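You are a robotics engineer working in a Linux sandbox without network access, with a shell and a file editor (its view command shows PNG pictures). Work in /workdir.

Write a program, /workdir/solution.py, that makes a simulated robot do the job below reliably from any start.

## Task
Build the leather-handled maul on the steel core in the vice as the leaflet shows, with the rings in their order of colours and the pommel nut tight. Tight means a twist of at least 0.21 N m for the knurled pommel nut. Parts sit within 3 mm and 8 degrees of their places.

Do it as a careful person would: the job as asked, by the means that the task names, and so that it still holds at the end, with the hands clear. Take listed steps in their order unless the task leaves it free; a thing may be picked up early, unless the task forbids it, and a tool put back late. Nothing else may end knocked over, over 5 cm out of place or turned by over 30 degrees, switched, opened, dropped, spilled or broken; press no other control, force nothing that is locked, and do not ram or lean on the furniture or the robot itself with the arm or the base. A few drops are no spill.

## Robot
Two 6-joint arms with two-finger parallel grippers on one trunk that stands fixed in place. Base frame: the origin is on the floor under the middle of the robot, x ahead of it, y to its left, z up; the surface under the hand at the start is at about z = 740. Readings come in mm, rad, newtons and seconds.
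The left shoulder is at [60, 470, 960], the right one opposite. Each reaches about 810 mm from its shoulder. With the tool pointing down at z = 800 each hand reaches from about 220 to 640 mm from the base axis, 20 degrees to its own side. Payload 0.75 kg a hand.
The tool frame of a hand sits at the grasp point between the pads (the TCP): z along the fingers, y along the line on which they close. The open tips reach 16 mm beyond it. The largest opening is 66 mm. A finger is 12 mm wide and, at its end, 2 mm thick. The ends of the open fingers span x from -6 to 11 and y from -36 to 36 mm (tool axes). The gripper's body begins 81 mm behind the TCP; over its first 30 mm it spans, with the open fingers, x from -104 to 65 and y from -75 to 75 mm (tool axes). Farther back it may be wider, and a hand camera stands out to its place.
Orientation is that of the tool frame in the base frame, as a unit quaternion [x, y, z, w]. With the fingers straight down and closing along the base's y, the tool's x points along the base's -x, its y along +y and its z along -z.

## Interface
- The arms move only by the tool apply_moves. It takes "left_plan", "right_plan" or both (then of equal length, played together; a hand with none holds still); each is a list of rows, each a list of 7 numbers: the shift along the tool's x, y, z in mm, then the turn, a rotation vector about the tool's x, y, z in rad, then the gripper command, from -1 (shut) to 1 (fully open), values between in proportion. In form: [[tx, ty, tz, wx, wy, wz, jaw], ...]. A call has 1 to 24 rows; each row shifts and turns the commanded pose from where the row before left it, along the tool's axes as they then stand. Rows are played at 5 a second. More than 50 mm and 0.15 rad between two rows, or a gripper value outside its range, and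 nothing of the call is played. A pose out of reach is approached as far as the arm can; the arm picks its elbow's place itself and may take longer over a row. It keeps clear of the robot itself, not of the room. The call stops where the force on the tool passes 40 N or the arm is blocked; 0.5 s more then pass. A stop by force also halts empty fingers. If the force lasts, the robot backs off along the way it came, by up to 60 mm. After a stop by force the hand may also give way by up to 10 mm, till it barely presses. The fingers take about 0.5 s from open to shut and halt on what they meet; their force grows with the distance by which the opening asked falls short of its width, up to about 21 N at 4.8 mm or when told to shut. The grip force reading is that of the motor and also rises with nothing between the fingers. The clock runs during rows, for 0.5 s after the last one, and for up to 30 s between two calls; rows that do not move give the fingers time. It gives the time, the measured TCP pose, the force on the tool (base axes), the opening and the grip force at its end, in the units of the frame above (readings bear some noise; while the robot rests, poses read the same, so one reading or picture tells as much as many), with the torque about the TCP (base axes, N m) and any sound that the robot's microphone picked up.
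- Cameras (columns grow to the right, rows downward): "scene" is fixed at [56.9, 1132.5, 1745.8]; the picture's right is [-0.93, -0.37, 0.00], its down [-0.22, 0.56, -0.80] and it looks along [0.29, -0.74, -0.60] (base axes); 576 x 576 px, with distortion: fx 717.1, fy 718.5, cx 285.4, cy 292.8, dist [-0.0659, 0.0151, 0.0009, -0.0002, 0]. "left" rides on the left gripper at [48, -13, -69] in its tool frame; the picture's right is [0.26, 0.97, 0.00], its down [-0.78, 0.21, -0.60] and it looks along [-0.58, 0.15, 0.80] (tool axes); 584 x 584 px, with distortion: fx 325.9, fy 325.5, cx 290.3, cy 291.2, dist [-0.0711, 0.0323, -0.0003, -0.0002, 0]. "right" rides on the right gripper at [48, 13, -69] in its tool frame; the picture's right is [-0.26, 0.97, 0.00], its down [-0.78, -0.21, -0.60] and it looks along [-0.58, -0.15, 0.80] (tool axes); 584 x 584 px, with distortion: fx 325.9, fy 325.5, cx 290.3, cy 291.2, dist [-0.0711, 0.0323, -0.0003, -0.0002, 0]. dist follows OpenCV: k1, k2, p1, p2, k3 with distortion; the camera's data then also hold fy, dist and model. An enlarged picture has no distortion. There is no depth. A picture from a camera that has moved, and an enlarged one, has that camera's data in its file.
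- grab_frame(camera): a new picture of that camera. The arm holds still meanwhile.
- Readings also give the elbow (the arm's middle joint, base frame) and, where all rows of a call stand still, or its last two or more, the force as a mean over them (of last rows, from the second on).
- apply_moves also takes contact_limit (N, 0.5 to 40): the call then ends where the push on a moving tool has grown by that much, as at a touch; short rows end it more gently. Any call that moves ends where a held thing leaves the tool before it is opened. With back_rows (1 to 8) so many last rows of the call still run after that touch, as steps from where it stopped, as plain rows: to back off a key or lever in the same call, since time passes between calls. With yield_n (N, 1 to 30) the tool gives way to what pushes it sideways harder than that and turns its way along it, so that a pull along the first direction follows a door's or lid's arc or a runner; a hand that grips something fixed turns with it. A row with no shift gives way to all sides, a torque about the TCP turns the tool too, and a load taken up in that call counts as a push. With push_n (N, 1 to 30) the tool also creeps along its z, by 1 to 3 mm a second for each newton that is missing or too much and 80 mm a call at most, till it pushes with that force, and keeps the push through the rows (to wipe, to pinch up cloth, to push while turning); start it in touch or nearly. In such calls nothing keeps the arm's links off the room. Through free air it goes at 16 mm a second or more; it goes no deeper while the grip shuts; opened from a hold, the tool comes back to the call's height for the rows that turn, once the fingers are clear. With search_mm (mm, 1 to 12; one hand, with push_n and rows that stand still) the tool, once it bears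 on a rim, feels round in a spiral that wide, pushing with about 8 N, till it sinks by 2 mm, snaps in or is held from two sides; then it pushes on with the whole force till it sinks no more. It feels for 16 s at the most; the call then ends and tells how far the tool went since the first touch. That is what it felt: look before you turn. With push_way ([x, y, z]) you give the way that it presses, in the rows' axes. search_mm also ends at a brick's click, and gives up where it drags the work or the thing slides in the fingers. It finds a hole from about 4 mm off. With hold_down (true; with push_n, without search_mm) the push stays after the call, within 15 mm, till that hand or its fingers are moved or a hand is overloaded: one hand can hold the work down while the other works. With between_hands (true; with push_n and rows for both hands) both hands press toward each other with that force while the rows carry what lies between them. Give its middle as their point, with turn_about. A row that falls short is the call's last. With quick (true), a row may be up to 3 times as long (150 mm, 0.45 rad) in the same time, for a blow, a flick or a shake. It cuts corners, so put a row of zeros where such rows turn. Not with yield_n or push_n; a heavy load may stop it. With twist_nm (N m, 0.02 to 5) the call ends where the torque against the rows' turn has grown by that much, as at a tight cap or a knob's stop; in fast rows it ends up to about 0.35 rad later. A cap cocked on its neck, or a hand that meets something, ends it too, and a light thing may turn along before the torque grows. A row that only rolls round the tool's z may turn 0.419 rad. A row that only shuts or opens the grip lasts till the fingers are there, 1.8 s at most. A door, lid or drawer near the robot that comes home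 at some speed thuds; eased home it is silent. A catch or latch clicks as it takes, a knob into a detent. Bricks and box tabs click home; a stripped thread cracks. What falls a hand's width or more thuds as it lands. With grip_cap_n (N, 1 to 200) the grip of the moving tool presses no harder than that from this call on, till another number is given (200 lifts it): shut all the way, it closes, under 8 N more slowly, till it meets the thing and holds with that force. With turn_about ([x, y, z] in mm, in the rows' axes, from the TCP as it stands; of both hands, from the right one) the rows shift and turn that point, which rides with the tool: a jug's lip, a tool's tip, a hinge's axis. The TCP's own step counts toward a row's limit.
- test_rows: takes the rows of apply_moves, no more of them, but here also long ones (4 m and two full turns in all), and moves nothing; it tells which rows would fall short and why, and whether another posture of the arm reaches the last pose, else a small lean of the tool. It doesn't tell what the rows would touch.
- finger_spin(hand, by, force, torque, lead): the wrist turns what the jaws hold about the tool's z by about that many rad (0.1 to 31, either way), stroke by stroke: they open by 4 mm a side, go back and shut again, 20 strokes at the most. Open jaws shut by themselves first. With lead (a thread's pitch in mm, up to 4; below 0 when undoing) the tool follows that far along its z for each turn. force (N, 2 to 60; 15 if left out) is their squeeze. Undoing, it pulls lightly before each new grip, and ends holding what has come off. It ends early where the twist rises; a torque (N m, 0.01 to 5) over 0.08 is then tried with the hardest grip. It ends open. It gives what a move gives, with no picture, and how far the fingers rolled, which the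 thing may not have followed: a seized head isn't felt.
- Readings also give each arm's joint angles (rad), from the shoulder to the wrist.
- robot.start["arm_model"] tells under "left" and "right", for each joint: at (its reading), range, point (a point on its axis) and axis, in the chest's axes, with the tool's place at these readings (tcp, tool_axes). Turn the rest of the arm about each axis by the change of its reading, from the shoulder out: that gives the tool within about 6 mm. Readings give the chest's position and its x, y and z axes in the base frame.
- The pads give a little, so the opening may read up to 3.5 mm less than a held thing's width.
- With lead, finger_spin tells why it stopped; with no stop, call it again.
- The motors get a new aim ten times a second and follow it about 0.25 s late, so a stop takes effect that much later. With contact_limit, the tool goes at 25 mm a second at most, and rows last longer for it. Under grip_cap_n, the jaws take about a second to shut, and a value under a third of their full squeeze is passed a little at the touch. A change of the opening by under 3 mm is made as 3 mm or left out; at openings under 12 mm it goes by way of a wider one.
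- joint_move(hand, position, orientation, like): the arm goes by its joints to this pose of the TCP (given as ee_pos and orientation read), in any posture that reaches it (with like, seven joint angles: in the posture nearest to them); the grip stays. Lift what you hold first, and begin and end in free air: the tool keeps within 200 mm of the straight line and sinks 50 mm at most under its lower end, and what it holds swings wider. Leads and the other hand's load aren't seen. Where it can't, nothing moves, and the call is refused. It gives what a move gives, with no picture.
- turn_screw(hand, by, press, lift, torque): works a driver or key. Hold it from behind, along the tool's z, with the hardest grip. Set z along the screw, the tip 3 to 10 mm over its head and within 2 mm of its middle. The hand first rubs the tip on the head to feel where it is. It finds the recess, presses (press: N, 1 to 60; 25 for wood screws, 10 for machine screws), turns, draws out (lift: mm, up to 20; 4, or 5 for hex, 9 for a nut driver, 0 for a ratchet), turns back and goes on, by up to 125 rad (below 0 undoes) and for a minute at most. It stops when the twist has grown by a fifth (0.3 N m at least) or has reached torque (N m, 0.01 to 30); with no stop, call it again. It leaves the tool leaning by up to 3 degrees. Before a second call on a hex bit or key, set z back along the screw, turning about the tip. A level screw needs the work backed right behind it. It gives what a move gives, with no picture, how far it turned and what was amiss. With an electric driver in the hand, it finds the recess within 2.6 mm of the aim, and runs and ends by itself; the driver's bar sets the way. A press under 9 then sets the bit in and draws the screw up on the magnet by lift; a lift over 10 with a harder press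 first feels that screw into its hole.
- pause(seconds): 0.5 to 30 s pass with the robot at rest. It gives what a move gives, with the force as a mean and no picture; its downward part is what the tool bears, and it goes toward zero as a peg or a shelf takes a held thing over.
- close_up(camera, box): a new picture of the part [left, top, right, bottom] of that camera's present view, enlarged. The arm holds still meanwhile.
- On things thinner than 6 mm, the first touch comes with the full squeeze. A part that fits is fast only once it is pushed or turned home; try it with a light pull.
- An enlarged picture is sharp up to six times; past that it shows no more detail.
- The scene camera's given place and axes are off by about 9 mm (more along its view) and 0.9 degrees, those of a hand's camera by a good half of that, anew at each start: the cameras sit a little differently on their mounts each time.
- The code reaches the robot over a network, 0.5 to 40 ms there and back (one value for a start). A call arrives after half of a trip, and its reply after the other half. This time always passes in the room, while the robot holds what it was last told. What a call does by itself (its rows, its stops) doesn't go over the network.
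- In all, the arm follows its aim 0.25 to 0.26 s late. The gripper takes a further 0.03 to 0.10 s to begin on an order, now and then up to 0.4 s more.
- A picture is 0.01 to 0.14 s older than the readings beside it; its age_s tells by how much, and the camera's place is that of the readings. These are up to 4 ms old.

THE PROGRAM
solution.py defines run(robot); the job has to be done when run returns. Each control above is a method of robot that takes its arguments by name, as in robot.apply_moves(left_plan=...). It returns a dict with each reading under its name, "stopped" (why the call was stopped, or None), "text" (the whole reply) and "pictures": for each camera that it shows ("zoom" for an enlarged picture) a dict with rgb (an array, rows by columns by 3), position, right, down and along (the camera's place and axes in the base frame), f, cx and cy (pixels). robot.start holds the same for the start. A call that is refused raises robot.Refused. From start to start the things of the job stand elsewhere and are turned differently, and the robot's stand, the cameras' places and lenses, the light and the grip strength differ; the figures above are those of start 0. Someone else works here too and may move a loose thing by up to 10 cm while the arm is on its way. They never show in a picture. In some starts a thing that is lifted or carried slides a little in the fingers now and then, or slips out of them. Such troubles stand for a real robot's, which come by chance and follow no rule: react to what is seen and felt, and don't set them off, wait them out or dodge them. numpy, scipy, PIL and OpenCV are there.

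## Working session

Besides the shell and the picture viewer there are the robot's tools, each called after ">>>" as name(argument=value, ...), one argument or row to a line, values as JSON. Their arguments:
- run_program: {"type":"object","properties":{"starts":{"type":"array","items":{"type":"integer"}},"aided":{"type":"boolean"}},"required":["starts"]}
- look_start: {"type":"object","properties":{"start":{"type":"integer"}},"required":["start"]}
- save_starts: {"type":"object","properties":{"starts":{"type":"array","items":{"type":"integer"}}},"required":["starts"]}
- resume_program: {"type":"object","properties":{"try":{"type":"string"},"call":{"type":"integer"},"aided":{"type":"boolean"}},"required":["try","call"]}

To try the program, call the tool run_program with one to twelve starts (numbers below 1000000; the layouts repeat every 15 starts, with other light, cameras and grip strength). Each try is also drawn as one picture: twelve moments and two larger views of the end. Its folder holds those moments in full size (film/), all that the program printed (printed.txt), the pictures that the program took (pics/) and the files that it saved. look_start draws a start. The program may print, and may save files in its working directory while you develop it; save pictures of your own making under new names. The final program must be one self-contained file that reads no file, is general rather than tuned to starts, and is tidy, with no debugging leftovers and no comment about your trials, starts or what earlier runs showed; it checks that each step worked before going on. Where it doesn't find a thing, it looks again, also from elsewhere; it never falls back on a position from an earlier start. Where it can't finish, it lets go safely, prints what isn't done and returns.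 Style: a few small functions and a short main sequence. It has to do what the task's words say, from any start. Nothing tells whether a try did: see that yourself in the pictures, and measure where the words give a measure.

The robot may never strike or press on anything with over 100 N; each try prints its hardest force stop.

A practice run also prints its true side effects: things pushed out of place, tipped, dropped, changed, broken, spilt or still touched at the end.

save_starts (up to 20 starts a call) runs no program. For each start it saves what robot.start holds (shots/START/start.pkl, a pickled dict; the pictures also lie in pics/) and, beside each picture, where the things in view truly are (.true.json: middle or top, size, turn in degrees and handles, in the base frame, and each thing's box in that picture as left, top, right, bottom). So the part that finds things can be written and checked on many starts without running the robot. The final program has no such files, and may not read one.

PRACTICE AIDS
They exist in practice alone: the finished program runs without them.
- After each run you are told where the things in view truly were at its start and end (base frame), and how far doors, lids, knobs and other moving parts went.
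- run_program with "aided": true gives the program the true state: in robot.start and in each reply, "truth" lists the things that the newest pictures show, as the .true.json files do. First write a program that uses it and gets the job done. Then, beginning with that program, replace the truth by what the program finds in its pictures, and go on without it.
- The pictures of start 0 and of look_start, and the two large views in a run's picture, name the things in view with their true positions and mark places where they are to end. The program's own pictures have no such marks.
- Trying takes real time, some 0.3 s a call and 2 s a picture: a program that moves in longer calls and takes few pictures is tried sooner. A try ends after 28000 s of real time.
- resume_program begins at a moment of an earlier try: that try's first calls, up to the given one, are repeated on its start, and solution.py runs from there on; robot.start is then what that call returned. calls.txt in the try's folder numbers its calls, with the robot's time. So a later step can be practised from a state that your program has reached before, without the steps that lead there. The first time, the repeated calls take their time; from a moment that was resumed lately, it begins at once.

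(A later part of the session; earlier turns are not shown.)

```bash
cd /workdir; ls; wc -l src/*.py; cat build.sh; cat src/a_head.py src/b_view.py src/b_wfit.py
```

```text
base.py
build.sh
chk.py
colstat.py
cores.pkl
cores.py
design.py
dev
devlib.py
exp1.py
exp2.py
exp3.py
holes.py
kfit.py
kin0.py
lag.py
mont.py
pics
runs
shots
solution.py
src
start0
tba.py
tcal.py
tcore.py
tdet.py
tfit.py
thand.py
tplan.py
v
vis.py
   80 src/a_head.py
  149 src/b_view.py
   38 src/b_wfit.py
  165 src/c_arm.py
  117 src/d_survey.py
  131 src/e_plan.py
  323 src/f_job.py
 1003 total
#!/bin/bash
# usage: build.sh [experiment file]   (no argument: final program, "rec": final program recorded)
cd /workdir
if [ -z "$1" ]; then cat src/*.py > solution.py
elif [ "$1" = rec ]; then cat src/*.py dev/rec.py > solution.py
else cat src/*.py "$@" dev/rec.py > solution.py; fi
python -c "import ast;ast.parse(open('solution.py').read())"
"""Builds the leather-handled maul on the steel core in the vice. Lengths in mm, angles in rad."""
from collections import namedtuple
from itertools import takewhile

import cv2
import numpy as np
from scipy.ndimage import map_coordinates
from scipy.optimize import least_squares
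from scipy.spatial.transform import Rotation

BENCH = 740.0
UP = np.array([0.0, 0.0, 1.0])
BORE, PITCH = 5.4, 1.5
CORE_RADIUS, CORE_TOP, THREAD_LENGTH, COLLAR_TOP = 5.0, BENCH + 249, 14.0, BENCH + 34


class Shape:
    """A round part: its colour class, the height at which it is held, and its rims as (radius, height)."""

    def __init__(self, colour, hold, *rims):
        self.colour, self.hold, self.rims = colour, hold, rims
        self.radius, self.wall = max(rims)
        self.top, self.height = rims[-1]
        self.opening = min(2 * self.radius + 12, 66)


SHAPES = {
    "washer": Shape("brass", 5.0, (23, 0), (24, 1), (24, 8), (23, 9)),
    "head": Shape("pale", 48.0, (25, 0), (27, 2), (27, 68), (25, 70)),
    "ferrule": Shape("brass", 4.5, (22, 0.3), (22, 7), (14, 16)),
    "brown ring": Shape("brown", 6.5, (14.5, 0.3), (14.5, 13.9)),
    "black ring": Shape("black", 6.5, (16, 0.3), (16, 13.9)),
    "teal ring": Shape("teal", 6.5, (17, 0.3), (17, 13.9)),
    "red ring": Shape("red", 6.5, (17.5, 0.3), (17.5, 13.9)),
    "butt ring": Shape("pale", 5.0, (17, 0), (18, 1), (18, 8.7), (16.5, 10)),
    "nut": Shape("brass", 10.0, (14, 0), (15, 1), (15, 16.5), (11, 20.5), (5, 22.6)),
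}
LEAFLET = ["washer", "head", "ferrule", "brown ring", "black ring", "teal ring", "red ring",
           "teal ring", "black ring", "brown ring", "butt ring", "nut"]


class Trouble(Exception):
    """A step that did not work."""


# ---------------------------------------------------------------- geometry

def turn(vector):
    return Rotation.from_rotvec(vector).as_matrix()


def unit(vector):
    return vector / np.linalg.norm(vector, axis=-1, keepdims=True)


def frame(axes=np.eye(3), origin=0.0):
    pose = np.zeros(np.shape(axes)[:-2] + (4, 4))
    pose[..., :3, :3], pose[..., :3, 3], pose[..., 3, 3] = axes, origin, 1
    return pose


def nudge(turn_and_shift):
    return frame(turn(turn_and_shift[:3]), turn_and_shift[3:])


def moved(pose, shift):
    return frame(pose[:3, :3], pose[:3, 3] + shift)


def apply(pose, points):
    """A point or a list of points, given in a frame or in each of a stack of frames, as seen from outside."""
    placed = np.atleast_2d(points) @ pose[..., :3, :3].swapaxes(-1, -2) + pose[..., None, :3, 3]
    return placed if np.ndim(points) == 2 else placed[..., 0, :]


def circle(radius, height, count=24, start=0.0, end=2 * np.pi):
    angle = start + (np.arange(count) + 0.5) / count * (end - start)
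    return np.c_[radius * np.cos(angle), radius * np.sin(angle), np.full(count, float(height))]


# ---------------------------------------------------------------- pictures

class View:
    """A picture with its lens, the arm that took it and the camera's place (origin, axes)."""

    def __init__(self, picture, arm, joints):
        self.rgb = picture["rgb"].astype(np.float32)
        self.bright = self.rgb.max(2)
        self.focal = np.array([picture["f"], picture.get("fy", picture["f"])])
        self.centre = np.array([picture["cx"], picture["cy"]])
        self.dist = np.array(picture.get("dist", np.zeros(5)), float)
        self.arm, self.joints = arm, joints
        self.locate()

    def locate(self):
        pose = self.arm.camera(self.joints)
        self.axes, self.origin = pose[:3, :3], pose[:3, 3]

    def pixels(self, points):
        local = (points - self.origin) @ self.axes
        flat = np.clip(local[..., :2] / np.maximum(local[..., 2:], 1.0), -3, 3)
        x, y, (k1, k2, p1, p2, _) = flat[..., :1], flat[..., 1:], self.dist
        r2 = x * x + y * y
        bent = flat * (1 + k1 * r2 + k2 * r2 * r2 + 2 * (p1 * y + p2 * x)) + r2 * [p2, p1]
        return bent * self.focal + self.centre

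    def flat(self, pixels):
        """Pixels as slopes of their rays in the camera's axes."""
        lens = np.array([[self.focal[0], 0, self.centre[0]], [0, self.focal[1], self.centre[1]], [0, 0, 1]])
        return cv2.undistortPoints(np.asarray(pixels, float).reshape(-1, 1, 2), lens, self.dist).reshape(-1, 2)

    def on_plane(self, flat, height):
        rays = np.c_[flat, np.ones(len(flat))] @ self.axes.T
        return self.origin + rays * (height - self.origin[2]) / np.minimum(rays[:, 2:], -1e-3)

    def scale(self, point):
        """Pixels to a millimetre at this point."""
        return self.focal[0] / max((point - self.origin) @ self.axes[:, 2], 30.0)

    def sample(self, image, points):
        """The image's values at points in space, or at pixels."""
        at = np.moveaxis(self.pixels(points) if points.shape[-1] == 3 else points, -1, 0)[::-1]
        if image.ndim == 2:
            return map_coordinates(image, at, order=1, cval=np.nan)
        return np.stack([map_coordinates(layer, at, order=1, cval=np.nan) for layer in image.transpose(2, 0, 1)], -1)

    def contrast(self, inner, outer):
        """How unlike the picture is at two sets of points, with strong edges toned down."""
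        return np.sqrt(np.linalg.norm(np.nan_to_num(self.sample(self.rgb, outer) - self.sample(self.rgb, inner)), axis=-1))

    def colours(self):
        """One mask for each colour class, judged against the wood of the bench."""
        red, green, blue = np.log(cv2.GaussianBlur(self.rgb, (0, 0), 0.8) + 4).transpose(2, 0, 1)
        tint = np.dstack([red - green, blue - green, green])
        wood = (abs(tint[..., 0] - 0.33) < 0.22) & (abs(tint[..., 1] + 0.38) < 0.25)
        usual = np.median(tint[wood], axis=0) if wood.any() else np.array([0.31, -0.35, 4.4])
        wood &= (abs(tint - usual)[..., :2] < 0.15).all(2)
        weight = cv2.blur(wood.astype(np.float32), (151, 151))[..., None]
        local = (cv2.blur(tint * wood[..., None], (151, 151)) + 0.03 * usual) / (weight + 0.03)
        red, blue, light = (tint - local).transpose(2, 0, 1)
        grey = (red < -0.1) & (red > -0.5) & (blue > 0.05)
        masks = {"brass": (red + blue < -0.28) & (blue < 0.05), "pale": grey & (light > -0.35),
                 "black": (red > -0.5) & (red < 0.05) & (blue > 0.1) & (light < -0.35),
                 "brown": (red > 0.18) & (red - blue > 0.33) & (blue < 0.02), "red": (red > 0.45) & (blue >= 0.02),
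                 "teal": (red < -0.7) & (blue > 0.2), "green": (red < -0.5) & (blue > 0) & (light < 0.1)}
        masks["any"] = np.any(list(masks.values()), axis=0)
        masks["light"] = np.log(self.rgb.max(2) + 6)
        return {name: mask.astype(np.float32) for name, mask in masks.items()}


def facing(view, places, points):
    """The points round each place, with their x pointing away from the camera."""
    away = unit((places - view.origin) * [1, 1, 0])[:, None]
    return places[:, None] + points[:, :1] * away + points[:, 1:2] * np.cross(UP, away) + points[:, 2:] * UP


def likeness(view, masks, kind, places):
    """How much it looks as if that part stood at each of the places: 0 to 1."""
    shape = SHAPES[kind]

    def seen(image, points, unseen=0.0):
        return np.nan_to_num(view.sample(image, facing(view, places, points)), nan=unseen)

    face = circle((BORE + shape.top) / 2, shape.height)
    edge = circle(shape.radius - 1.5, shape.wall)
    around = np.r_[circle(shape.radius + 2, shape.wall, 10, -1.9, 1.9), circle(shape.radius + 2, 0, 10, 1.3, 5.0),
                   circle(shape.top + 3, shape.height, 4, -0.7, 0.7)]
    mask = masks[shape.colour]
    score = seen(mask, np.r_[face, edge]).mean(1) * (1 - seen(mask + masks["any"], around, 1).mean(1) / 2)
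    if kind == "nut":
        return score * seen(mask, circle(3, shape.height, 6)).mean(1) ** 0.3
    bright = masks["light"]
    rim = np.percentile(seen(bright, circle(BORE + 2, shape.height, 12)), 20, axis=1)
    hole = np.percentile(seen(bright, circle(BORE - 2, shape.height, 8), 9), 80, axis=1)
    return score * np.clip((rim - hole) / 0.35, 0, 1)


def best_near(score, start, reach, levels=3, count=7):
    """The best point of ever finer grids round the start; an axis without reach stays as it is."""
    reach = np.array(reach, float)
    for _ in range(levels):
        grid = np.stack(np.meshgrid(*[np.linspace(-r, r, count if r else 1) for r in reach]), -1).reshape(-1, len(reach))
        scores = score(start + grid)
        start, reach = start + grid[scores.argmax()], reach * 2 / (count - 1)
    return start, scores.max()


def centre_on_hole(view, top):
    """The middle of the dark hole near that point of a part's top."""
    rim = np.clip(1.0 / view.scale(top), 0.4, 2.0)

    def darkness(tops):
        inside, outside = (view.sample(view.bright, tops[:, None] + circle(BORE + side, 0, 32)) for side in (-rim, rim))
        step = np.nan_to_num(outside - inside)
        return (np.sign(step) * np.sqrt(abs(step))).mean(1)

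    return best_near(darkness, top, [4, 4, 0], 4)[0]


Sighting = namedtuple("Sighting", "view kind score flat")


def find_parts(view, kinds=SHAPES):
    """The parts that stand on the bench in this picture, each with the ray to the middle of its top."""
    masks, found = view.colours(), []
    size = view.scale(view.origin * [1, 1, 0] + BENCH * UP + 150 * view.axes[:, 2] * [1, 1, 0])
    step, width = max(2, int(1.5 * size)), max(5, int(12 * size))
    for kind in kinds:
        shape = SHAPES[kind]
        rows, columns = np.nonzero(cv2.blur(masks[shape.colour], (width, width))[::step, ::step] > 0.2)
        if not len(rows):
            continue
        places = view.on_plane(view.flat(np.c_[columns, rows] * step), BENCH + shape.height) - shape.height * UP
        places = places[(abs(places[:, 0] - 460) < 330) & (abs(places[:, 1]) < 620)
                        & (unit(view.origin - places)[:, 2] > 0.45)]
        places = places[np.nan_to_num(view.sample(masks[shape.colour], facing(
            view, places, circle(shape.radius + 9, shape.height / 2, 8)))).mean(1) < 0.6]
        scores = likeness(view, masks, kind, places)
        while len(scores) and scores.max() > 0.4:
            best = places[scores.argmax()]
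            found.append((scores.max(), kind, best + shape.height * UP))
            scores[np.linalg.norm(places - best, axis=1) < 25] = 0
    kept = []
    for score, kind, top in sorted(found, key=lambda entry: -entry[0] + 0.3 * (entry[1] == "nut")):
        if all(np.linalg.norm(view.pixels(top) - view.pixels(other)) > 20 * view.scale(top) for _, _, other in kept):
            kept.append((score, kind, top if kind == "nut" else centre_on_hole(view, top)))
    return [Sighting(view, kind, score, view.flat(view.pixels(top))[0]) for score, kind, top in kept]


def body(shape, count=36):
    """Points on the rims of a part, in its own frame."""
    return np.concatenate([circle(radius, height, count) for radius, height in shape.rims])


def outline_score(view, shape, poses, blur):
    """How well the part's outline and hole lie on edges of the picture, for each of its poses."""
    ways, rays = circle(1, 0, 120)[:, :2], circle(1, 0, 60)[:, :2]
    rims = view.pixels(apply(poses, body(shape)))
    middles = rims.mean(1, keepdims=True)
    extent = ((rims - middles) @ ways.T).max(1)
    edge = middles + rays * (extent[:, None] / np.maximum(rays @ ways.T, 1e-3)).min(2)[..., None]
    side = max(1.2, blur * view.scale(poses[0, :3, 3])) * rays
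    score = view.contrast(edge - side, edge + side).mean(1)
    if shape is not SHAPES["nut"]:
        inner, outer = (view.pixels(apply(poses, circle(BORE + way * max(blur, 0.5), shape.height))) for way in (-1, 1))
        score += 0.3 * view.contrast(inner, outer).mean(1)
    return score


def fit_outline(view, shape, pose, reach):
    """The pose near this one that fits the picture best, and how well. Reach: three shifts and a roll about y."""
    def changed(changes):
        axes, middle = turn(changes[:, 3:] * [0, 0.03, 0]), shape.hold * UP
        return pose @ frame(axes, middle - axes @ middle + changes[:, :3])

    def score(changes, blur):
        return outline_score(view, shape, changed(changes), blur) - 0.12 * np.log1p(changes ** 2).sum(1)

    dice, fits = np.random.default_rng(0), []
    for share in (0.6, 0.4, 0.15):
        changes = dice.normal(size=(240, 4)) * reach * share
        for blur in 2 * share * 0.7 ** np.arange(9):
            kept = changes[score(changes, blur).argsort()[-24:]]
            changes = np.r_[kept, kept[-6:].mean(0) + dice.normal(size=(140, 24)) @ (kept - kept.mean(0)) / 4.5]
        fits.append(kept[-1])
    scores = score(np.array(fits), 0.25)
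    return changed(np.array(fits))[scores.argmax()], scores.max()
```

```bash
cd /workdir; cat src/c_arm.py src/d_survey.py
```

```text
# ---------------------------------------------------------------- arms

UPPER_ARM, FOREARM, HAND = 305.9, 300.0, 200.0
LOWEST = np.array([-3.0, -1.5, 0.15, -2.9, 0.25, -2.9])
HIGHEST = np.array([3.0, 1.40, 2.8, 2.9, 2.17, 2.9])
# How far the readings may be off: six joints, the arm's foot (turn, shift) and its camera (turn, shift).
DOUBT = np.repeat([0.03, 0.06, 0.01, 6.0, 0.01, 4.0], 3)
WIDEST = 66.0
PINCH = np.array([4.0, 0.0, 14.5])  # where the fingertips, which toe in, hold a thing


def limb(roll, pitch, length):
    axes = turn(np.multiply.outer(roll, UP)) @ turn(np.multiply.outer(pitch, [0, 1, 0]))
    return frame(axes, axes[..., 2] * length)


def chain(joints):
    """The frames of elbow, wrist and tool as seen from the shoulder."""
    swing, lean, bend, twist, pitch, roll = joints.T
    elbow = limb(swing, lean, UPPER_ARM)
    wrist = elbow @ limb(0, bend, FOREARM)
    return elbow, wrist, wrist @ limb(twist, pitch, HAND) @ limb(roll, 0, 0)


def solve(tool):
    """The joints for a tool frame as seen from the shoulder; out of reach, the elbow is straight."""
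    x, y, z = tool[:3, 3] - HAND * tool[:3, 2]
    bend = np.arccos(np.clip((x * x + y * y + z * z - UPPER_ARM ** 2 - FOREARM ** 2) / (2 * UPPER_ARM * FOREARM), -1, 1))
    swing = np.arctan2(y, x)
    lean = np.arctan2(np.hypot(x, y), z) - np.arctan2(FOREARM * np.sin(bend), UPPER_ARM + FOREARM * np.cos(bend))
    rest = limb(swing, lean + bend, 0)[:3, :3].T @ tool[:3, :3]
    return np.array([swing, lean, bend, np.arctan2(rest[1, 2], rest[0, 2]), np.arccos(np.clip(rest[2, 2], -1, 1)),
                     np.arctan2(rest[2, 1], -rest[2, 0])])


def lead(joints, way):
    """How far the command must lie beyond these readings, for the sag and for friction that way."""
    out = np.hypot(*chain(joints)[1][:2, 3])
    return (np.array([0, -3.5 - 0.03 * out, -10, 0, -2, 0]) + way * np.array([4, 2.5 + 0.016 * out, 6, 3, 3, 3])) / 1000


def rows_through(postures):
    """The shifts and turns that take the tool from each posture to the next."""
    poses = chain(np.array(postures))[2]
    steps = np.linalg.inv(poses[:-1]) @ poses[1:]
    return np.c_[steps[:, :3, 3], Rotation.from_matrix(steps[:, :3, :3]).as_rotvec()]


def camera_axes(picture):
    return Rotation.from_matrix(np.c_[picture["right"], picture["down"], picture["along"]]).as_matrix()


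class Arm:
    """One arm: where its readings say it is, where it truly is, and how to get it somewhere else."""

    def __init__(self, robot, side):
        self.robot, self.side, self.reply = robot, side, robot.start
        self.sign = 1 if side == "left" else -1
        self.shoulder = np.add(robot.start["chest position"], robot.start["arm_model"][side]["point"][1]).round()
        self.errors, self.way, self.jaw = np.zeros(len(DOUBT)), np.zeros(6), 1.0
        self.mount = frame(self.read_pose()[:3, :3].T @ camera_axes(robot.start["pictures"][side]),
                           [48, -13 * self.sign, -69])

    def read(self, name):
        return np.array(self.reply[f"{self.side}_{name}"], float)

    def read_pose(self):
        return frame(Rotation.from_quat(self.read("orientation")).as_matrix(), self.read("ee_pos") - self.shoulder)

    def joints(self):
        return solve(self.read_pose())

    def frames(self, joints):
        """The true frames of elbow, wrist and tool at these joint readings."""
        foot = moved(nudge(self.errors[6:12]), self.shoulder)
        return [foot @ link for link in chain(joints + self.errors[:6])]

    def tool(self, joints=None):
        return self.frames(self.joints() if joints is None else joints)[2]

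    def camera(self, joints):
        return self.tool(joints) @ self.mount @ nudge(self.errors[12:])

    def joints_for(self, tool):
        """The joint readings that truly put the tool there, or None where it is out of reach."""
        joints = solve(np.linalg.inv(moved(nudge(self.errors[6:12]), self.shoulder)) @ tool)
        readings = joints - self.errors[:6]
        return readings if joints[2] > 0.1 and (readings > LOWEST).all() and (readings < HIGHEST).all() else None

    def look(self, box=None):
        """A picture from the hand's camera, or an enlarged part of it."""
        picture = (self.robot.grab_frame(camera=self.side)["pictures"][self.side] if box is None else
                   self.robot.close_up(camera=self.side, box=[int(edge) for edge in box])["pictures"]["zoom"])
        joints = solve(frame(camera_axes(picture) @ self.mount[:3, :3].T, self.read_pose()[:3, 3]))
        return View(picture, self, joints)

    def close_look(self, point, radius):
        """An enlarged picture of all within that distance of the point."""
        whole = View(self.robot.start["pictures"][self.side], self, self.joints())
        half = min(radius * whole.scale(point), len(whole.rgb) / 2)
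        middle = np.clip(whole.pixels(point), half, len(whole.rgb) - half)
        return self.look(np.r_[middle - half, middle + half])

    def send(self, rows, **options):
        """Plays rows of shifts and turns. False where the robot stopped on the way."""
        for first in range(0, len(rows), 24):
            plan = [[*map(float, row), self.jaw] for row in rows[first:first + 24]]
            self.reply = self.robot.apply_moves(**{self.side + "_plan": plan}, **options)
            if self.reply["stopped"]:
                self.way = np.zeros(6)
                return False
        return True

    def move(self, postures, step=35.0, **options):
        """Goes through these joint readings, leading each joint by its sag and friction."""
        before = self.joints()
        commands = [before + lead(before, self.way)]
        for posture in postures:
            self.way = np.where(abs(posture - before) > 0.002, np.sign(posture - before), self.way)
            goal = posture + lead(posture, self.way)
            shift, angle = 8 * np.linalg.norm(rows_through(np.linspace(commands[-1], goal, 9)).reshape(8, 2, 3), axis=2).max(0)
            count = int(max(shift / step, angle / 0.125, abs(goal - commands[-1]).max() / 0.18)) + 1
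            commands += list(np.linspace(commands[-1], goal, count + 1)[1:])
            before = posture
        return self.send(rows_through(commands + commands[-1:] * 3), **options)

    def glide(self, tool, step=20.0):
        """Goes to that pose along a straight line."""
        postures = straight(self, [frame(tool[:3, :3], self.tool()[:3, 3]), tool], 15)
        if postures is None:
            raise Trouble(f"the {self.side} hand cannot reach there")
        return self.move(postures[1:], step)

    def settle(self, tool, tolerance=1.2):
        """Corrects the joints till the fingertips are within the tolerance of their place in that pose."""
        posture = self.joints_for(tool)
        for _ in range(6):
            if posture is None or np.linalg.norm(apply(self.tool(), PINCH) - apply(tool, PINCH)) < tolerance:
                return
            joints = self.joints()
            self.move([np.where(abs(posture - joints) * [600, 600, 400, 100, 200, 50] > tolerance / 2, posture, joints)])

    def feel_down(self, width):
        """Presses gently straight down and feels round in a spiral that wide, till the load sinks no more."""
        self.send(np.zeros((3, 6)), push_n=5, search_mm=width, push_way=(-self.tool()[2, :3]).tolist())

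    def twist(self, point, angle, **options):
        """Turns the tool clockwise about the upright through the point, sinking as the thread does."""
        tool = moved(self.tool(), -point)
        postures = [self.joints_for(frame(turn(-share * UP), point - share * PITCH / (2 * np.pi) * UP) @ tool)
                    for share in np.linspace(0, angle, int(angle / 0.11) + 2)[1:]]
        return self.move(list(takewhile(lambda posture: posture is not None, postures)), **options)

    def grip(self, opening):
        self.jaw = float(np.clip(2 * opening / WIDEST - 1, -1, 1))
        self.send(np.zeros((3, 6)))

    def holds(self, shape):
        return self.jaw == -1 and -4.5 < self.read("finger_gap") - 2 * shape.radius < 2

    def heading(self):
        """Where the fingers point, as seen from above."""
        return np.arctan2(-self.tool()[0, 1], self.tool()[1, 1])


# ---------------------------------------------------------------- survey

# Postures of the left arm (mirrored for the right), high over the bench and unlike each other.
PARK = np.array([0.0, -0.5, 1.7, 0.0, 1.6, 0.0])
SURVEY = np.array([[-0.5, -0.6, 1.8, 0.0, 1.45, 0.0], [-1.0, 0.5, 1.0, -0.25, 2.05, -0.55],
                   [-1.35, 0.3, 1.2, 0.4, 1.3, -0.9], [-1.2, 0.7, 0.55, 0.0, 1.9, -0.5],
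                   [-0.85, 0.8, 0.6, 0.65, 1.5, 2.0], [-0.45, 0.6, 0.6, 0.4, 2.05, 1.45],
                   [-0.2, 0.8, 0.55, -0.7, 2.0, -1.35], [0.0, 0.5, 1.1, -0.65, 1.3, -1.85],
                   [-0.25, 0.55, 0.95, -0.5, 1.45, 1.15], [0.55, -0.4, 1.75, -0.7, 1.85, 1.6]])


class Part:
    """A part with the place of its foot and the sightings that place rests on."""

    def __init__(self, kind, foot, sightings=()):
        self.kind, self.shape, self.foot, self.sightings = kind, SHAPES[kind], foot, list(sightings)
        self.arm = self.grasp = None

    def in_hand(self):
        """The frame of the part while it is held."""
        return self.arm.tool() @ self.grasp


def foot_of(sighting):
    height = SHAPES[sighting.kind].height
    return sighting.view.on_plane(sighting.flat[None], BENCH + height)[0] - height * UP


def gather(sightings, kind, gate):
    """The places where most pictures agree on a part of that kind, as many as the leaflet has."""
    pool, parts = [sighting for sighting in sightings if sighting.kind == kind], []
    while pool and len(parts) < LEAFLET.count(kind):
        feet = np.array([foot_of(sighting) for sighting in pool])
        near = np.linalg.norm(feet[:, None] - feet, axis=2) < gate
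        group = near[(near @ [sighting.score - 0.3 for sighting in pool]).argmax()]
        parts.append(Part(kind, np.median(feet[group], axis=0), [s for s, inside in zip(pool, group) if inside]))
        pool = [s for s, foot in zip(pool, feet) if np.linalg.norm(foot - parts[-1].foot) > max(gate, 25)]
    return parts


def adjust(arms, parts, slack):
    """Fits the errors of both arms and the parts' places to all sightings; slack is in pixels."""
    pairs = [(number, sighting) for number, part in enumerate(parts) for sighting in part.sightings]
    numbers = np.array([number for number, _ in pairs])
    owners = np.array([arms.index(sighting.view.arm) for _, sighting in pairs])
    joints = np.array([sighting.view.joints for _, sighting in pairs])
    flats = np.array([sighting.flat for _, sighting in pairs])
    weights = np.array([[60 if sighting.kind == "nut" else 326] for _, sighting in pairs])
    heights = [BENCH + part.shape.height for part in parts]

    def misses(values):
        cameras = np.zeros((len(pairs), 4, 4))
        for index, (arm, errors) in enumerate(zip(arms, values[:36].reshape(2, -1))):
            arm.errors = errors * DOUBT
            cameras[owners == index] = arm.camera(joints[owners == index])
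        tops = np.c_[values[36:].reshape(-1, 2), heights][numbers]
        local = np.einsum("nij,ni->nj", cameras[:, :3, :3], tops - cameras[:, :3, 3])
        return np.r_[((local[:, :2] / local[:, 2:] - flats) * weights).ravel() / slack, values[:36] / 2]

    start = np.concatenate([arm.errors / DOUBT for arm in arms] + [part.foot[:2] for part in parts])
    values = least_squares(misses, start, loss="cauchy", x_scale="jac", max_nfev=25, ftol=1e-5).x
    left_over = misses(values)[:-36] * slack
    for part, place in zip(parts, values[36:].reshape(-1, 2)):
        part.foot = np.r_[place, BENCH]
    return np.linalg.norm(left_over.reshape(-1, 2), axis=1)


def calibrate(arms, views):
    """Finds the parts and the arms' errors together, beginning with the parts that are one of a kind."""
    sightings = [sighting for view in views for sighting in find_parts(view)]
    for gate, slack, most in ((150, 20, 1), (60, 5, 1), (30, 2, 2), (12, 0.6, 2)):
        parts = [part for kind in SHAPES if LEAFLET.count(kind) <= most for part in gather(sightings, kind, gate)]
        misses = adjust(arms, parts, slack)
        for view in views:
            view.locate()
    return parts, misses


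def tip_outline(side):
    """The outline of the core's threaded tip (x away from the camera), that far outside its true edge."""
    walls = [[0, way * (CORE_RADIUS + side), -depth] for way in (-1, 1) for depth in np.linspace(2, THREAD_LENGTH - 1, 10)]
    return np.r_[walls, circle(CORE_RADIUS - 0.6 + side, side / 2 - 0.3, 10, -1.2, 1.2),
                 circle(CORE_RADIUS + side / 2, -THREAD_LENGTH - side, 6, 2.2, 4.1)]


def core_score(views, outline, blur):
    def score(tips):
        sides = [max(0.8 / view.scale(tips[0]), blur) for view in views]
        return np.mean([view.contrast(facing(view, tips, outline(-side)), facing(view, tips, outline(side))).mean(1)
                        for view, side in zip(views, sides)], axis=0)
    return score


def find_core(views):
    """The middle of the core's top: over the green vice, where the edges of shaft and tip fit all pictures."""
    def shaft(side):
        return np.array([[0, way * (CORE_RADIUS + side), -depth] for way in (-1, 1) for depth in range(4, 190, 8)])

    grid = np.stack(np.meshgrid(np.arange(250, 700, 4.0), np.arange(-400, 400, 4.0), BENCH + 20), -1)[:, :, 0]
    green = cv2.blur(np.nan_to_num([view.sample(view.colours()["green"], grid) for view in views]).mean(0), (21, 33))
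    if green.max() < 0.08:
        raise Trouble("the vice is not in sight")
    tip = np.r_[grid[np.unravel_index(green.argmax(), green.shape)][:2], CORE_TOP]
    tip = best_near(core_score(views, shaft, 1.0), tip, [24, 24, 0], 1, 25)[0]
    return best_near(core_score(views, tip_outline, 0.3), tip, [2.5, 2.5, 4], 3)[0]


def survey(arms, postures):
    views = []
    for arm in arms:
        for posture in postures:
            arm.move([posture * [arm.sign, 1, 1, arm.sign, 1, arm.sign]])
            views.append(arm.look())
        arm.move([PARK])
    return views
```

```bash
cd /workdir; cat src/e_plan.py src/f_job.py
```

```text
# ---------------------------------------------------------------- planning

CRUISE = CORE_TOP + 45  # the lowest point of hand and load travels this high
LEAFLET_FRONT, STAND_FRONT, STAND_TOP = 707.0, 190.0, BENCH + 92
# Boxes as (x, y, z) from and to. A finger's y counts from its inner face.
FINGER_BOXES = np.array([[-5, 0, 6, 11, 6, 16], [-13, 0, -12, 15, 14, 6], [-25, 0, -40, 21, 25, -12],
                         [-31, 0, -80, 28, 28, -40]], float)
BODY_BOXES = np.array([[-38, -76, -110, 30, 76, -79], [18, -26, -97, 65, 26, -70], [-102, -23, -125, -78, 23, -93],
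                       [-112, -23, -135, -38, 23, -106], [-42, -32, -230, 25, 32, -110]], float)
FOREARM_BOXES = np.array([[-32, -32, -330, 32, 32, 25]], float)
CORNERS = np.array([[x, y, z] for x in (0, 3) for y in (1, 4) for z in (2, 5)])


def obstacles(tip, parts):
    """Points on all that the arm must keep off: the core, the vice, the other kit and the parts."""
    foot = np.r_[tip[:2], BENCH]
    points = [foot + circle(CORE_RADIUS, height, 4) for height in np.linspace(40, tip[2] - BENCH, 14)]
    for x_from, x_to, y_from, y_to, height in ((-40, 40, -65, 65, 12), (-25, 25, -40, 40, 36), (-25, 25, -68, -62, 30),
                                               (-65, 145, -440, -362, 18)):
        xs, ys = (np.linspace(a, b, int((b - a) / 16) + 2) for a, b in ((x_from, x_to), (y_from, y_to)))
        points.append(foot + [[x, y, height] for x in xs for y in ys])
    for part in parts:
        points += [part.foot + circle(part.shape.radius, height, 10) for height in np.arange(part.shape.height, 0, -20)]
    return np.concatenate(points)


def clearance(arm, postures, opening, points, load=None):
    """The least room that hand, forearm and load have from the points, the bench, the leaflets and the robot's stand."""
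    _, wrists, tools = arm.frames(np.array(postures))
    finger = FINGER_BOXES + np.tile([0, opening / 2, 0], 2)
    hand = np.r_[finger, finger[:, [0, 4, 2, 3, 1, 5]] * np.tile([1, -1, 1], 2), BODY_BOXES]
    solids = [(tools, hand), (wrists, FOREARM_BOXES)]
    if load is not None:
        radius, height = load.shape.radius, load.shape.height
        solids.append((tools @ load.grasp, np.array([[-radius, -radius, 0, radius, radius, height]])))
    room = apply(tools, BODY_BOXES[:, CORNERS].reshape(-1, 3))[..., 2].min() - BENCH
    for poses, boxes in solids:
        x, _, z = apply(poses, boxes[:, CORNERS].reshape(-1, 3)).T
        room = min(room, (LEAFLET_FRONT + 0.4 * (z - BENCH) - x).min(), np.maximum(x - STAND_FRONT, z - STAND_TOP).min())
        local = apply(np.linalg.inv(poses), points).reshape(-1, 3)
        local = local[((local > boxes[:, :3].min(0) - 30) & (local < boxes[:, 3:].max(0) + 30)).all(1), None]
        room = min(room, np.maximum(boxes[:, :3] - local, local - boxes[:, 3:]).max(2).min(initial=30))
    return room


def grasp_at(height, tilt):
    """The frame of an upright part as seen from the tool, with the fingertips at that height on it."""
    axes = turn([0, np.pi - tilt, 0])
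    return np.linalg.inv(frame(axes, height * UP - axes @ PINCH))


def holding(foot, heading, grasp):
    """The tool pose in which a part held that way is upright on that foot."""
    return frame(turn(heading * UP), foot) @ np.linalg.inv(grasp)


def bearing(arm, point):
    return np.arctan2(*(point - arm.shoulder)[1::-1])


def straight(arm, poses, step=25.0):
    """Postures along straight lines through poses of like orientation; None where the arm cannot follow."""
    path = [poses[0]]
    for start, end in zip(poses, poses[1:]):
        path += list(np.linspace(start, end, int(np.linalg.norm(end - start) / step) + 2)[1:])
    postures = []
    for pose in path:
        postures.append(arm.joints_for(pose))
        if postures[-1] is None or abs(postures[-1] - postures[-2:][0]).max() > 0.8:
            return None
    return postures


def raised(arm, posture, height):
    """A posture with the fingertips at that height, over this one or drawn in toward the shoulder."""
    tool = arm.tool(posture)
    inward, rise = unit((arm.shoulder - tool[:3, 3]) * [1, 1, 0]), max(0, height - apply(tool, PINCH)[2]) * UP
    above = (arm.joints_for(moved(tool, rise + pull * inward)) for pull in (0, 30, 60, 100))
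    return next((joints for joints in above if joints is not None), posture - [0, 0.6, 0, 0, 0, 0])


def route(arm, start, goal, opening, points, load=None):
    """The postures to pass for the shortest way with room to spare, or else the roomiest, and that room."""
    hang = 0 if load is None else load.shape.hold + load.shape.radius / 2
    first, last = raised(arm, start, CRUISE + hang), raised(arm, goal, CRUISE + hang)
    best = [], -np.inf
    for stops in ([], [first], [last], [first, last], [first, PARK, last], [raised(arm, start, BENCH + 150), PARK, last]):
        way = [start, *stops, goal]
        postures = np.concatenate([np.linspace(a, b, int(abs(a - b) @ [35, 35, 25, 10, 10, 5]) + 2) for a, b in zip(way, way[1:])])
        room = min(clearance(arm, postures, opening, points, load), apply(arm.tool(postures), PINCH)[:, 2].min() - BENCH - 15)
        if room > best[1] + 3:
            best = way[1:], room
        if room > 22:
            break
    return best


Approach = namedtuple("Approach", "cost heading hover")


def approach(arm, foot, grasp, lift, back, opening, points):
    """The best heading for holding a part on that foot, coming from a place so much higher and farther back."""
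    best = None
    for offset in np.radians(sorted(range(-120, 121, 12), key=abs)):
        if best is not None and best.cost < abs(offset):
            break
        goal = holding(foot, bearing(arm, foot) + offset, grasp)
        hover = moved(goal, lift * UP - back * goal[:3, 2])
        postures = straight(arm, [goal, hover])
        if postures is None:
            continue
        upward = np.linspace(postures[-1], raised(arm, postures[-1], CRUISE), 10)
        room = min(clearance(arm, postures, opening, points), clearance(arm, upward, opening, points))
        strain = np.maximum(0, np.r_[0.5 - np.min(postures, 0)[4], np.max(postures, 0)[1] - 1.3, 0.5 - np.min(postures, 0)[2]])
        cost = abs(offset) + max(0, 12 - room) ** 2 / 15 + 5 * strain.sum()
        if room > 1 and (best is None or cost < best.cost):
            best = Approach(cost, bearing(arm, foot) + offset, hover)
    return best


def sweep(arm, foot, grasp):
    """The first and last heading of the widest clockwise stroke round that foot that the arm can make with ease."""
    def easy(heading):
        joints = arm.joints_for(holding(foot, heading, grasp))
        return joints is not None and joints[2] > 0.45 and 0.45 < joints[4] < HIGHEST[4] - 0.1

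    ends = []
    for way in (1, -1):
        headings = bearing(arm, foot) + way * np.radians(np.arange(0, 56, 5))
        ends.append(headings[max(0, np.argmin([easy(heading) for heading in headings] + [False]) - 1)])
    return ends


# ---------------------------------------------------------------- the job

TILTS = np.radians([20, 30, 40, 46, 50])
TURNING = grasp_at(11.5, np.radians(28))
TWIST = 0.26  # N m, with a margin over the 0.21 asked for
Plan = namedtuple("Plan", "cost arm grasp way")


def expect(condition, trouble):
    if not condition:
        raise Trouble(trouble)


class Job:
    """The parts that are loose, held and on the core, and the steps that take them from one to the other."""

    def __init__(self, robot):
        self.arms = [Arm(robot, side) for side in ("left", "right")]
        self.loose, self.stack, self.marks, self.views, self.held, self.tip = [], [], [], [], None, None

    def seat(self):
        return np.r_[self.tip[:2], COLLAR_TOP + sum(part.shape.height for part in self.stack)]

    def points(self, without=None):
        return obstacles(self.tip, [part for part in self.loose + self.stack if part is not without])

    # ------------------------------------------------------------ looking

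    def get_bearings(self):
        for arm in self.arms[::-1]:
            arm.move([PARK])
        self.views = survey(self.arms, SURVEY)
        self.marks = calibrate(self.arms, self.views)[0]
        self.loose, self.tip = list(self.marks), find_core(self.views)

    def look_around(self):
        """Finds all loose parts anew."""
        for arm in self.arms:
            self.park(arm)
        wanted = LEAFLET[len(self.stack):]
        sightings = [sighting for view in survey(self.arms, SURVEY[::2]) for sighting in find_parts(view)]
        self.loose = [part for kind in SHAPES for part in gather(sightings, kind, 8)[:wanted.count(kind)]
                      if len(part.sightings) > 1]
        self.marks += self.loose

    def sight(self, arm, part):
        """Places the part on the bench from close by, and lets that refine the calibration."""
        shape = part.shape
        view = arm.close_look(part.foot + shape.height / 2 * UP, shape.radius + shape.height / 3 + 22)
        pose, score = fit_outline(view, shape, frame(origin=part.foot), [7, 7, 0, 0])
        beside = np.median(outline_score(view, shape, frame(np.tile(np.eye(3), (12, 1, 1)), pose[:3, 3] + circle(9, 0, 12)), 0.25))
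        dev("sight", part.kind, pose[:2, 3] - part.foot[:2], score, beside)
        expect(score > 1.5 * beside, f"the {part.kind} is not where it was")
        if part.sightings and np.linalg.norm(pose[:3, 3] - part.foot) < 4:
            part.sightings.append(Sighting(view, "close", 1.0, view.flat(view.pixels(apply(pose, shape.height * UP)))[0]))
            adjust(self.arms, self.marks, 0.6)
            for seen in self.views + [view]:
                seen.locate()
            self.tip = best_near(core_score(self.views, tip_outline, 0.3), self.tip, [1.5, 1.5, 1.5], 3)[0]
            pose = fit_outline(view, shape, frame(origin=part.foot), [3, 3, 0, 0])[0]
        part.foot = pose[:3, 3]

    def check_grasp(self):
        """Sees how the held part sits in the fingers now. True where it has kept its place in them."""
        part, shape = self.held, self.held.shape
        expect(part.arm.holds(shape), f"the {part.kind} has left the fingers")
        before = part.in_hand()
        view = part.arm.close_look(apply(before, shape.height / 2 * UP), np.hypot(shape.radius, shape.height / 2) + 20)
        pose, score = fit_outline(view, shape, before, [6, 1.5, 6, 6])
        change = np.linalg.inv(before) @ pose
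        dev("grasp", change[:3, 3], np.degrees(change[0, 2]), score)
        part.grasp = part.grasp @ (change if abs(change[0, 2]) > 0.04 else frame(origin=change[:3, 3]))
        return np.linalg.norm(change[:3, 3]) < 4 and abs(change[0, 2]) < 0.07

    # ------------------------------------------------------------ planning

    def way_onto_core(self, arm, part, grasp):
        if part.kind != "nut":
            foot = self.seat() + 12 * UP
            return approach(arm, foot, grasp, self.tip[2] + 25 - foot[2], 0, part.shape.opening,
                            obstacles(self.tip, [other for other in self.loose if other is not part]))
        (first, last), stroke = sweep(arm, self.tip + 10 * UP, grasp), -np.diff(sweep(arm, self.tip, TURNING))[0]
        if min(first - last, stroke) < 1.0:
            return None
        return Approach(5 * (4 - stroke - first + last) + abs(grasp[0, 2] - TURNING[0, 2]), first,
                        holding(self.tip + 25 * UP, first, grasp))

    def plans(self, part, foot, onward):
        """The ways to pick the part from that foot such that it can go onward, best first."""
        plans, points = [], self.points(part)
        for arm in self.arms:
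            for grasp in (grasp_at(part.shape.hold, tilt) for tilt in TILTS):
                pick = approach(arm, foot, grasp, 35, 45, part.shape.opening, points)
                put = pick and onward(arm, part, grasp)
                if put:
                    plans.append(Plan(pick.cost + put.cost, arm, grasp, pick))
        return sorted(plans, key=lambda plan: plan.cost)

    def free_spots(self, part):
        """Clear places on the bench, those handiest for the core first."""
        spots = np.array([[x, y, BENCH] for x in range(330, 620, 20) for y in range(-330, 331, 20)], float)
        room = np.linalg.norm(spots[:, None, :2] - self.points(part)[:, :2], axis=2).min(1) - part.shape.radius
        handy = np.linalg.norm(spots[:, :2] - [400, self.tip[1] / 2], axis=1) - 4 * np.minimum(room, 70)
        chosen = []
        for spot in spots[handy.argsort()][room[handy.argsort()] > 25]:
            if all(np.linalg.norm(spot - other) > 55 for other in chosen):
                chosen.append(spot)
        return chosen[:10]

    def way_onto_bench(self, arm, part, grasp, spot):
        return approach(arm, spot, grasp, 45, 0, part.shape.opening, self.points(part))

    # ------------------------------------------------------------ moving

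    def travel(self, arm, posture):
        load = self.held if self.held and self.held.arm is arm else None
        way, room = route(arm, arm.joints(), posture, float(arm.read("finger_gap")), self.points(), load)
        if room < 8:
            dev("room", room, len(way))
        expect(arm.move(way), f"the {arm.side} hand stopped on its way ({arm.reply['stopped']})")

    def park(self, arm):
        if abs(arm.joints() - PARK).max() > 0.1:
            self.travel(arm, PARK)

    def pick(self, part, plan):
        arm = plan.arm
        self.park(self.arms[1 - self.arms.index(arm)])
        arm.grip(part.shape.opening)
        self.travel(arm, arm.joints_for(plan.way.hover))
        self.sight(arm, part)
        goal = holding(part.foot, plan.way.heading, plan.grasp)
        for pose, tolerance in ((moved(goal, 6 * UP), 2.0), (goal, 1.2)):
            expect(arm.glide(pose), f"the hand met something on its way to the {part.kind}")
            arm.settle(pose, tolerance)
        arm.grip(0)
        self.loose.remove(part)
        self.held, part.arm = part, arm
        part.grasp = np.linalg.inv(arm.tool()) @ frame(turn(arm.heading() * UP), part.foot)
        part.grasp[1, 3] = 0
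        dev("pick", arm.side[0], np.degrees(np.arcsin(plan.grasp[0, 2])), part.grasp[:3, 3] - plan.grasp[:3, 3], arm.read("finger_gap") - 2 * part.shape.radius)
        expect(arm.holds(part.shape), f"the fingers did not close on the {part.kind}")
        for pose in (moved(goal, 15 * UP), plan.way.hover):
            expect(arm.glide(pose) and arm.holds(part.shape), f"the {part.kind} did not come up")

    def let_go(self):
        """Opens the fingers and draws them back."""
        part, self.held = self.held, None
        part.arm.grip(part.shape.opening)
        tool = part.arm.tool()
        part.arm.glide(moved(tool, 10 * UP - 45 * tool[:3, 2]))

    def set_down(self, spot):
        part, arm = self.held, self.held.arm
        for _ in range(3):
            way = self.way_onto_bench(arm, part, part.grasp, spot)
            expect(way, f"the {part.kind} cannot be set down as it is held")
            self.travel(arm, arm.joints_for(way.hover))
            if self.check_grasp():
                break
        goal = holding(spot, way.heading, part.grasp)
        arm.glide(moved(goal, 6 * UP))
        arm.settle(goal, 1.5)
        self.loose.append(Part(part.kind, np.r_[part.in_hand()[:2, 3], BENCH]))
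        self.let_go()

    def relay(self, part):
        """Moves a part that no hand can take straight to the core to a place from where one can."""
        for spot in self.free_spots(part):
            if any(plan.cost < 4 for plan in self.plans(part, spot, self.way_onto_core)):
                for plan in self.plans(part, part.foot, lambda *hold: self.way_onto_bench(*hold, spot)):
                    self.pick(part, plan)
                    return self.set_down(spot)
        raise Trouble(f"no hand can get at the {part.kind}")

    def fetch(self, kind):
        for _ in range(3):
            parts = [part for part in self.loose if part.kind == kind]
            expect(parts, f"no {kind} is in sight")
            choices = [(plan, part) for part in parts for plan in self.plans(part, part.foot, self.way_onto_core)]
            if choices:
                plan, part = min(choices, key=lambda choice: choice[0].cost)
                return self.pick(part, plan)
            self.relay(parts[0])
        raise Trouble(f"the {kind} cannot be brought to the core")

    # ------------------------------------------------------------ assembling

    def set_on_tip(self):
        """Brings the held part over the core and feels it onto the tip."""
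        part, arm = self.held, self.held.arm
        for _ in range(3):
            way = self.way_onto_core(arm, part, part.grasp)
            expect(way, f"the {part.kind} cannot go on the core as it is held")
            self.travel(arm, arm.joints_for(way.hover))
            if self.check_grasp():
                break
        above = holding(self.tip + 4 * UP, way.heading, part.grasp)
        expect(arm.glide(above), f"the {part.kind} did not get to the tip")
        arm.settle(above, 1.5)
        dev("at", part.in_hand()[:3, 3] - self.tip)
        arm.feel_down(4)
        dev("in", part.in_hand()[:3, 3] - self.tip)

    def depth(self):
        return self.tip[2] - self.held.in_hand()[2, 3]

    def threaded(self):
        """Feels the held part on past the shoulder under the thread. True where it is seen to be on the core."""
        for _ in range(4):
            if 2.5 < self.depth() < THREAD_LENGTH + 3 and self.held.arm.holds(self.held.shape):
                self.held.arm.feel_down(2.5)
                dev("more", self.depth())
        self.check_grasp()
        pose = self.held.in_hand()
        return self.depth() > THREAD_LENGTH + 2 and pose[2, 2] > 0.99 and np.linalg.norm(pose[:2, 3] - self.tip[:2]) < 6

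    def lift_off(self):
        arm = self.held.arm
        arm.glide(moved(arm.tool(), (self.depth() + 15) * UP), 10)

    def slide_on(self):
        part, arm = self.held, self.held.arm
        for _ in range(4):
            self.set_on_tip()
            if self.threaded():
                break
            self.lift_off()
        else:
            raise Trouble(f"the {part.kind} does not go on the core")
        arm.glide(moved(arm.tool(), (self.seat()[2] + 1.5 - part.in_hand()[2, 3]) * UP), 12)
        dev("end", part.in_hand()[2, 3] - self.seat()[2], arm.reply["stopped"] or "")
        self.let_go()
        view = arm.close_look(self.seat() + part.shape.height / 2 * UP, part.shape.height / 2 + 35)
        pose, score = fit_outline(view, part.shape, frame(origin=self.seat()), [1.5, 1.5, 5, 0])
        dev("seat", pose[:3, 3] - self.seat(), score)
        self.stack.append(Part(part.kind, self.seat()))

    def start_nut(self):
        """Sets the nut on the tip and turns it till a light pull no longer takes it off. Gives its foot."""
        part, arm = self.held, self.held.arm
        for _ in range(4):
            self.set_on_tip()
            first, last = sweep(arm, self.tip, part.grasp)
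            foot = part.in_hand()[:3, 3]
            arm.twist(foot, first - last, twist_nm=TWIST)
            tool = arm.tool()
            arm.glide(moved(tool, 7 * UP))
            rise = arm.tool()[2, 3] - tool[2, 3]
            dev("pull", rise, arm.read("ft_force"))
            if rise < 3.5 and arm.holds(part.shape):
                arm.move([arm.joints_for(moved(arm.tool(), -7 * UP + rise * UP))])
                return foot
            self.lift_off()
        raise Trouble("the nut does not take the thread")

    def stroke(self, arm, foot, angle):
        """Grips the nut anew and turns it by that angle at most. Gives the turn made and whether the twist was reached."""
        first, last = sweep(arm, foot, TURNING)
        now = first - (first - arm.heading() + 1) % (2 * np.pi) + 1
        shares = np.linspace(0, 1, 9)[1:]
        arm.move([arm.joints_for(holding(foot + 4 * np.sin(np.pi * share) * UP, now + share * (first - now), TURNING)) for share in shares])
        arm.settle(holding(foot, first, TURNING), 1.5)
        arm.grip(0)
        expect(arm.holds(SHAPES["nut"]), "the fingers did not close on the nut")
        before = arm.heading()
        stopped = not arm.twist(foot, min(angle, first - last), twist_nm=TWIST)
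        turned, firm = (before - arm.heading() + 1) % (2 * np.pi) - 1, stopped and "torque" in arm.reply["stopped"]
        arm.grip(48)
        return turned, firm

    def screw_on(self):
        part, arm = self.held, self.held.arm
        foot = np.r_[self.start_nut()[:2], self.tip[2] - 3.5]
        arm.grip(48)
        firm_strokes = 0
        for _ in range(50):
            turned, firm = self.stroke(arm, foot, 0.6 if firm_strokes else 2.0)
            foot[2] = max(foot[2] - turned * PITCH / (2 * np.pi), self.seat()[2])
            firm_strokes = firm_strokes + 1 if firm else 0
            dev("turn", turned, firm, foot[2])
            if firm_strokes == 3:
                break
        self.let_go()
        view = arm.close_look(self.seat() + 10 * UP, 40)
        pose, score = fit_outline(view, part.shape, frame(origin=self.seat()), [1.5, 1.5, 6, 0])
        dev("seat", pose[:3, 3] - self.seat(), score)
        expect(firm_strokes == 3, "the nut is not tight")
        self.stack.append(Part(part.kind, self.seat()))

    def recover(self):
        if self.held and self.held.arm.holds(self.held.shape) and self.depth() < 0:
            self.set_down(self.free_spots(self.held)[0])
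        if self.held:
            self.let_go()
        self.look_around()

    def mount(self, kind):
        """Gets a part of that kind onto the core, looking round again after each trouble."""
        for tries_left in range(4, -1, -1):
            try:
                self.fetch(kind)
                return self.screw_on() if kind == "nut" else self.slide_on()
            except Trouble as trouble:
                print("Trouble:", trouble)
                dev("trouble")
                expect(tries_left, str(trouble))
                self.recover()


def run(robot):
    job = Job(robot)
    try:
        job.get_bearings()
        for kind in LEAFLET:
            job.mount(kind)
        print("The maul is built and its nut is tight.")
    except (Trouble, robot.Refused) as trouble:
        print(f"Stopped: {trouble}. Not done: {', '.join(LEAFLET[len(job.stack):])}.")
    for arm in job.arms:
        job.park(arm)
```

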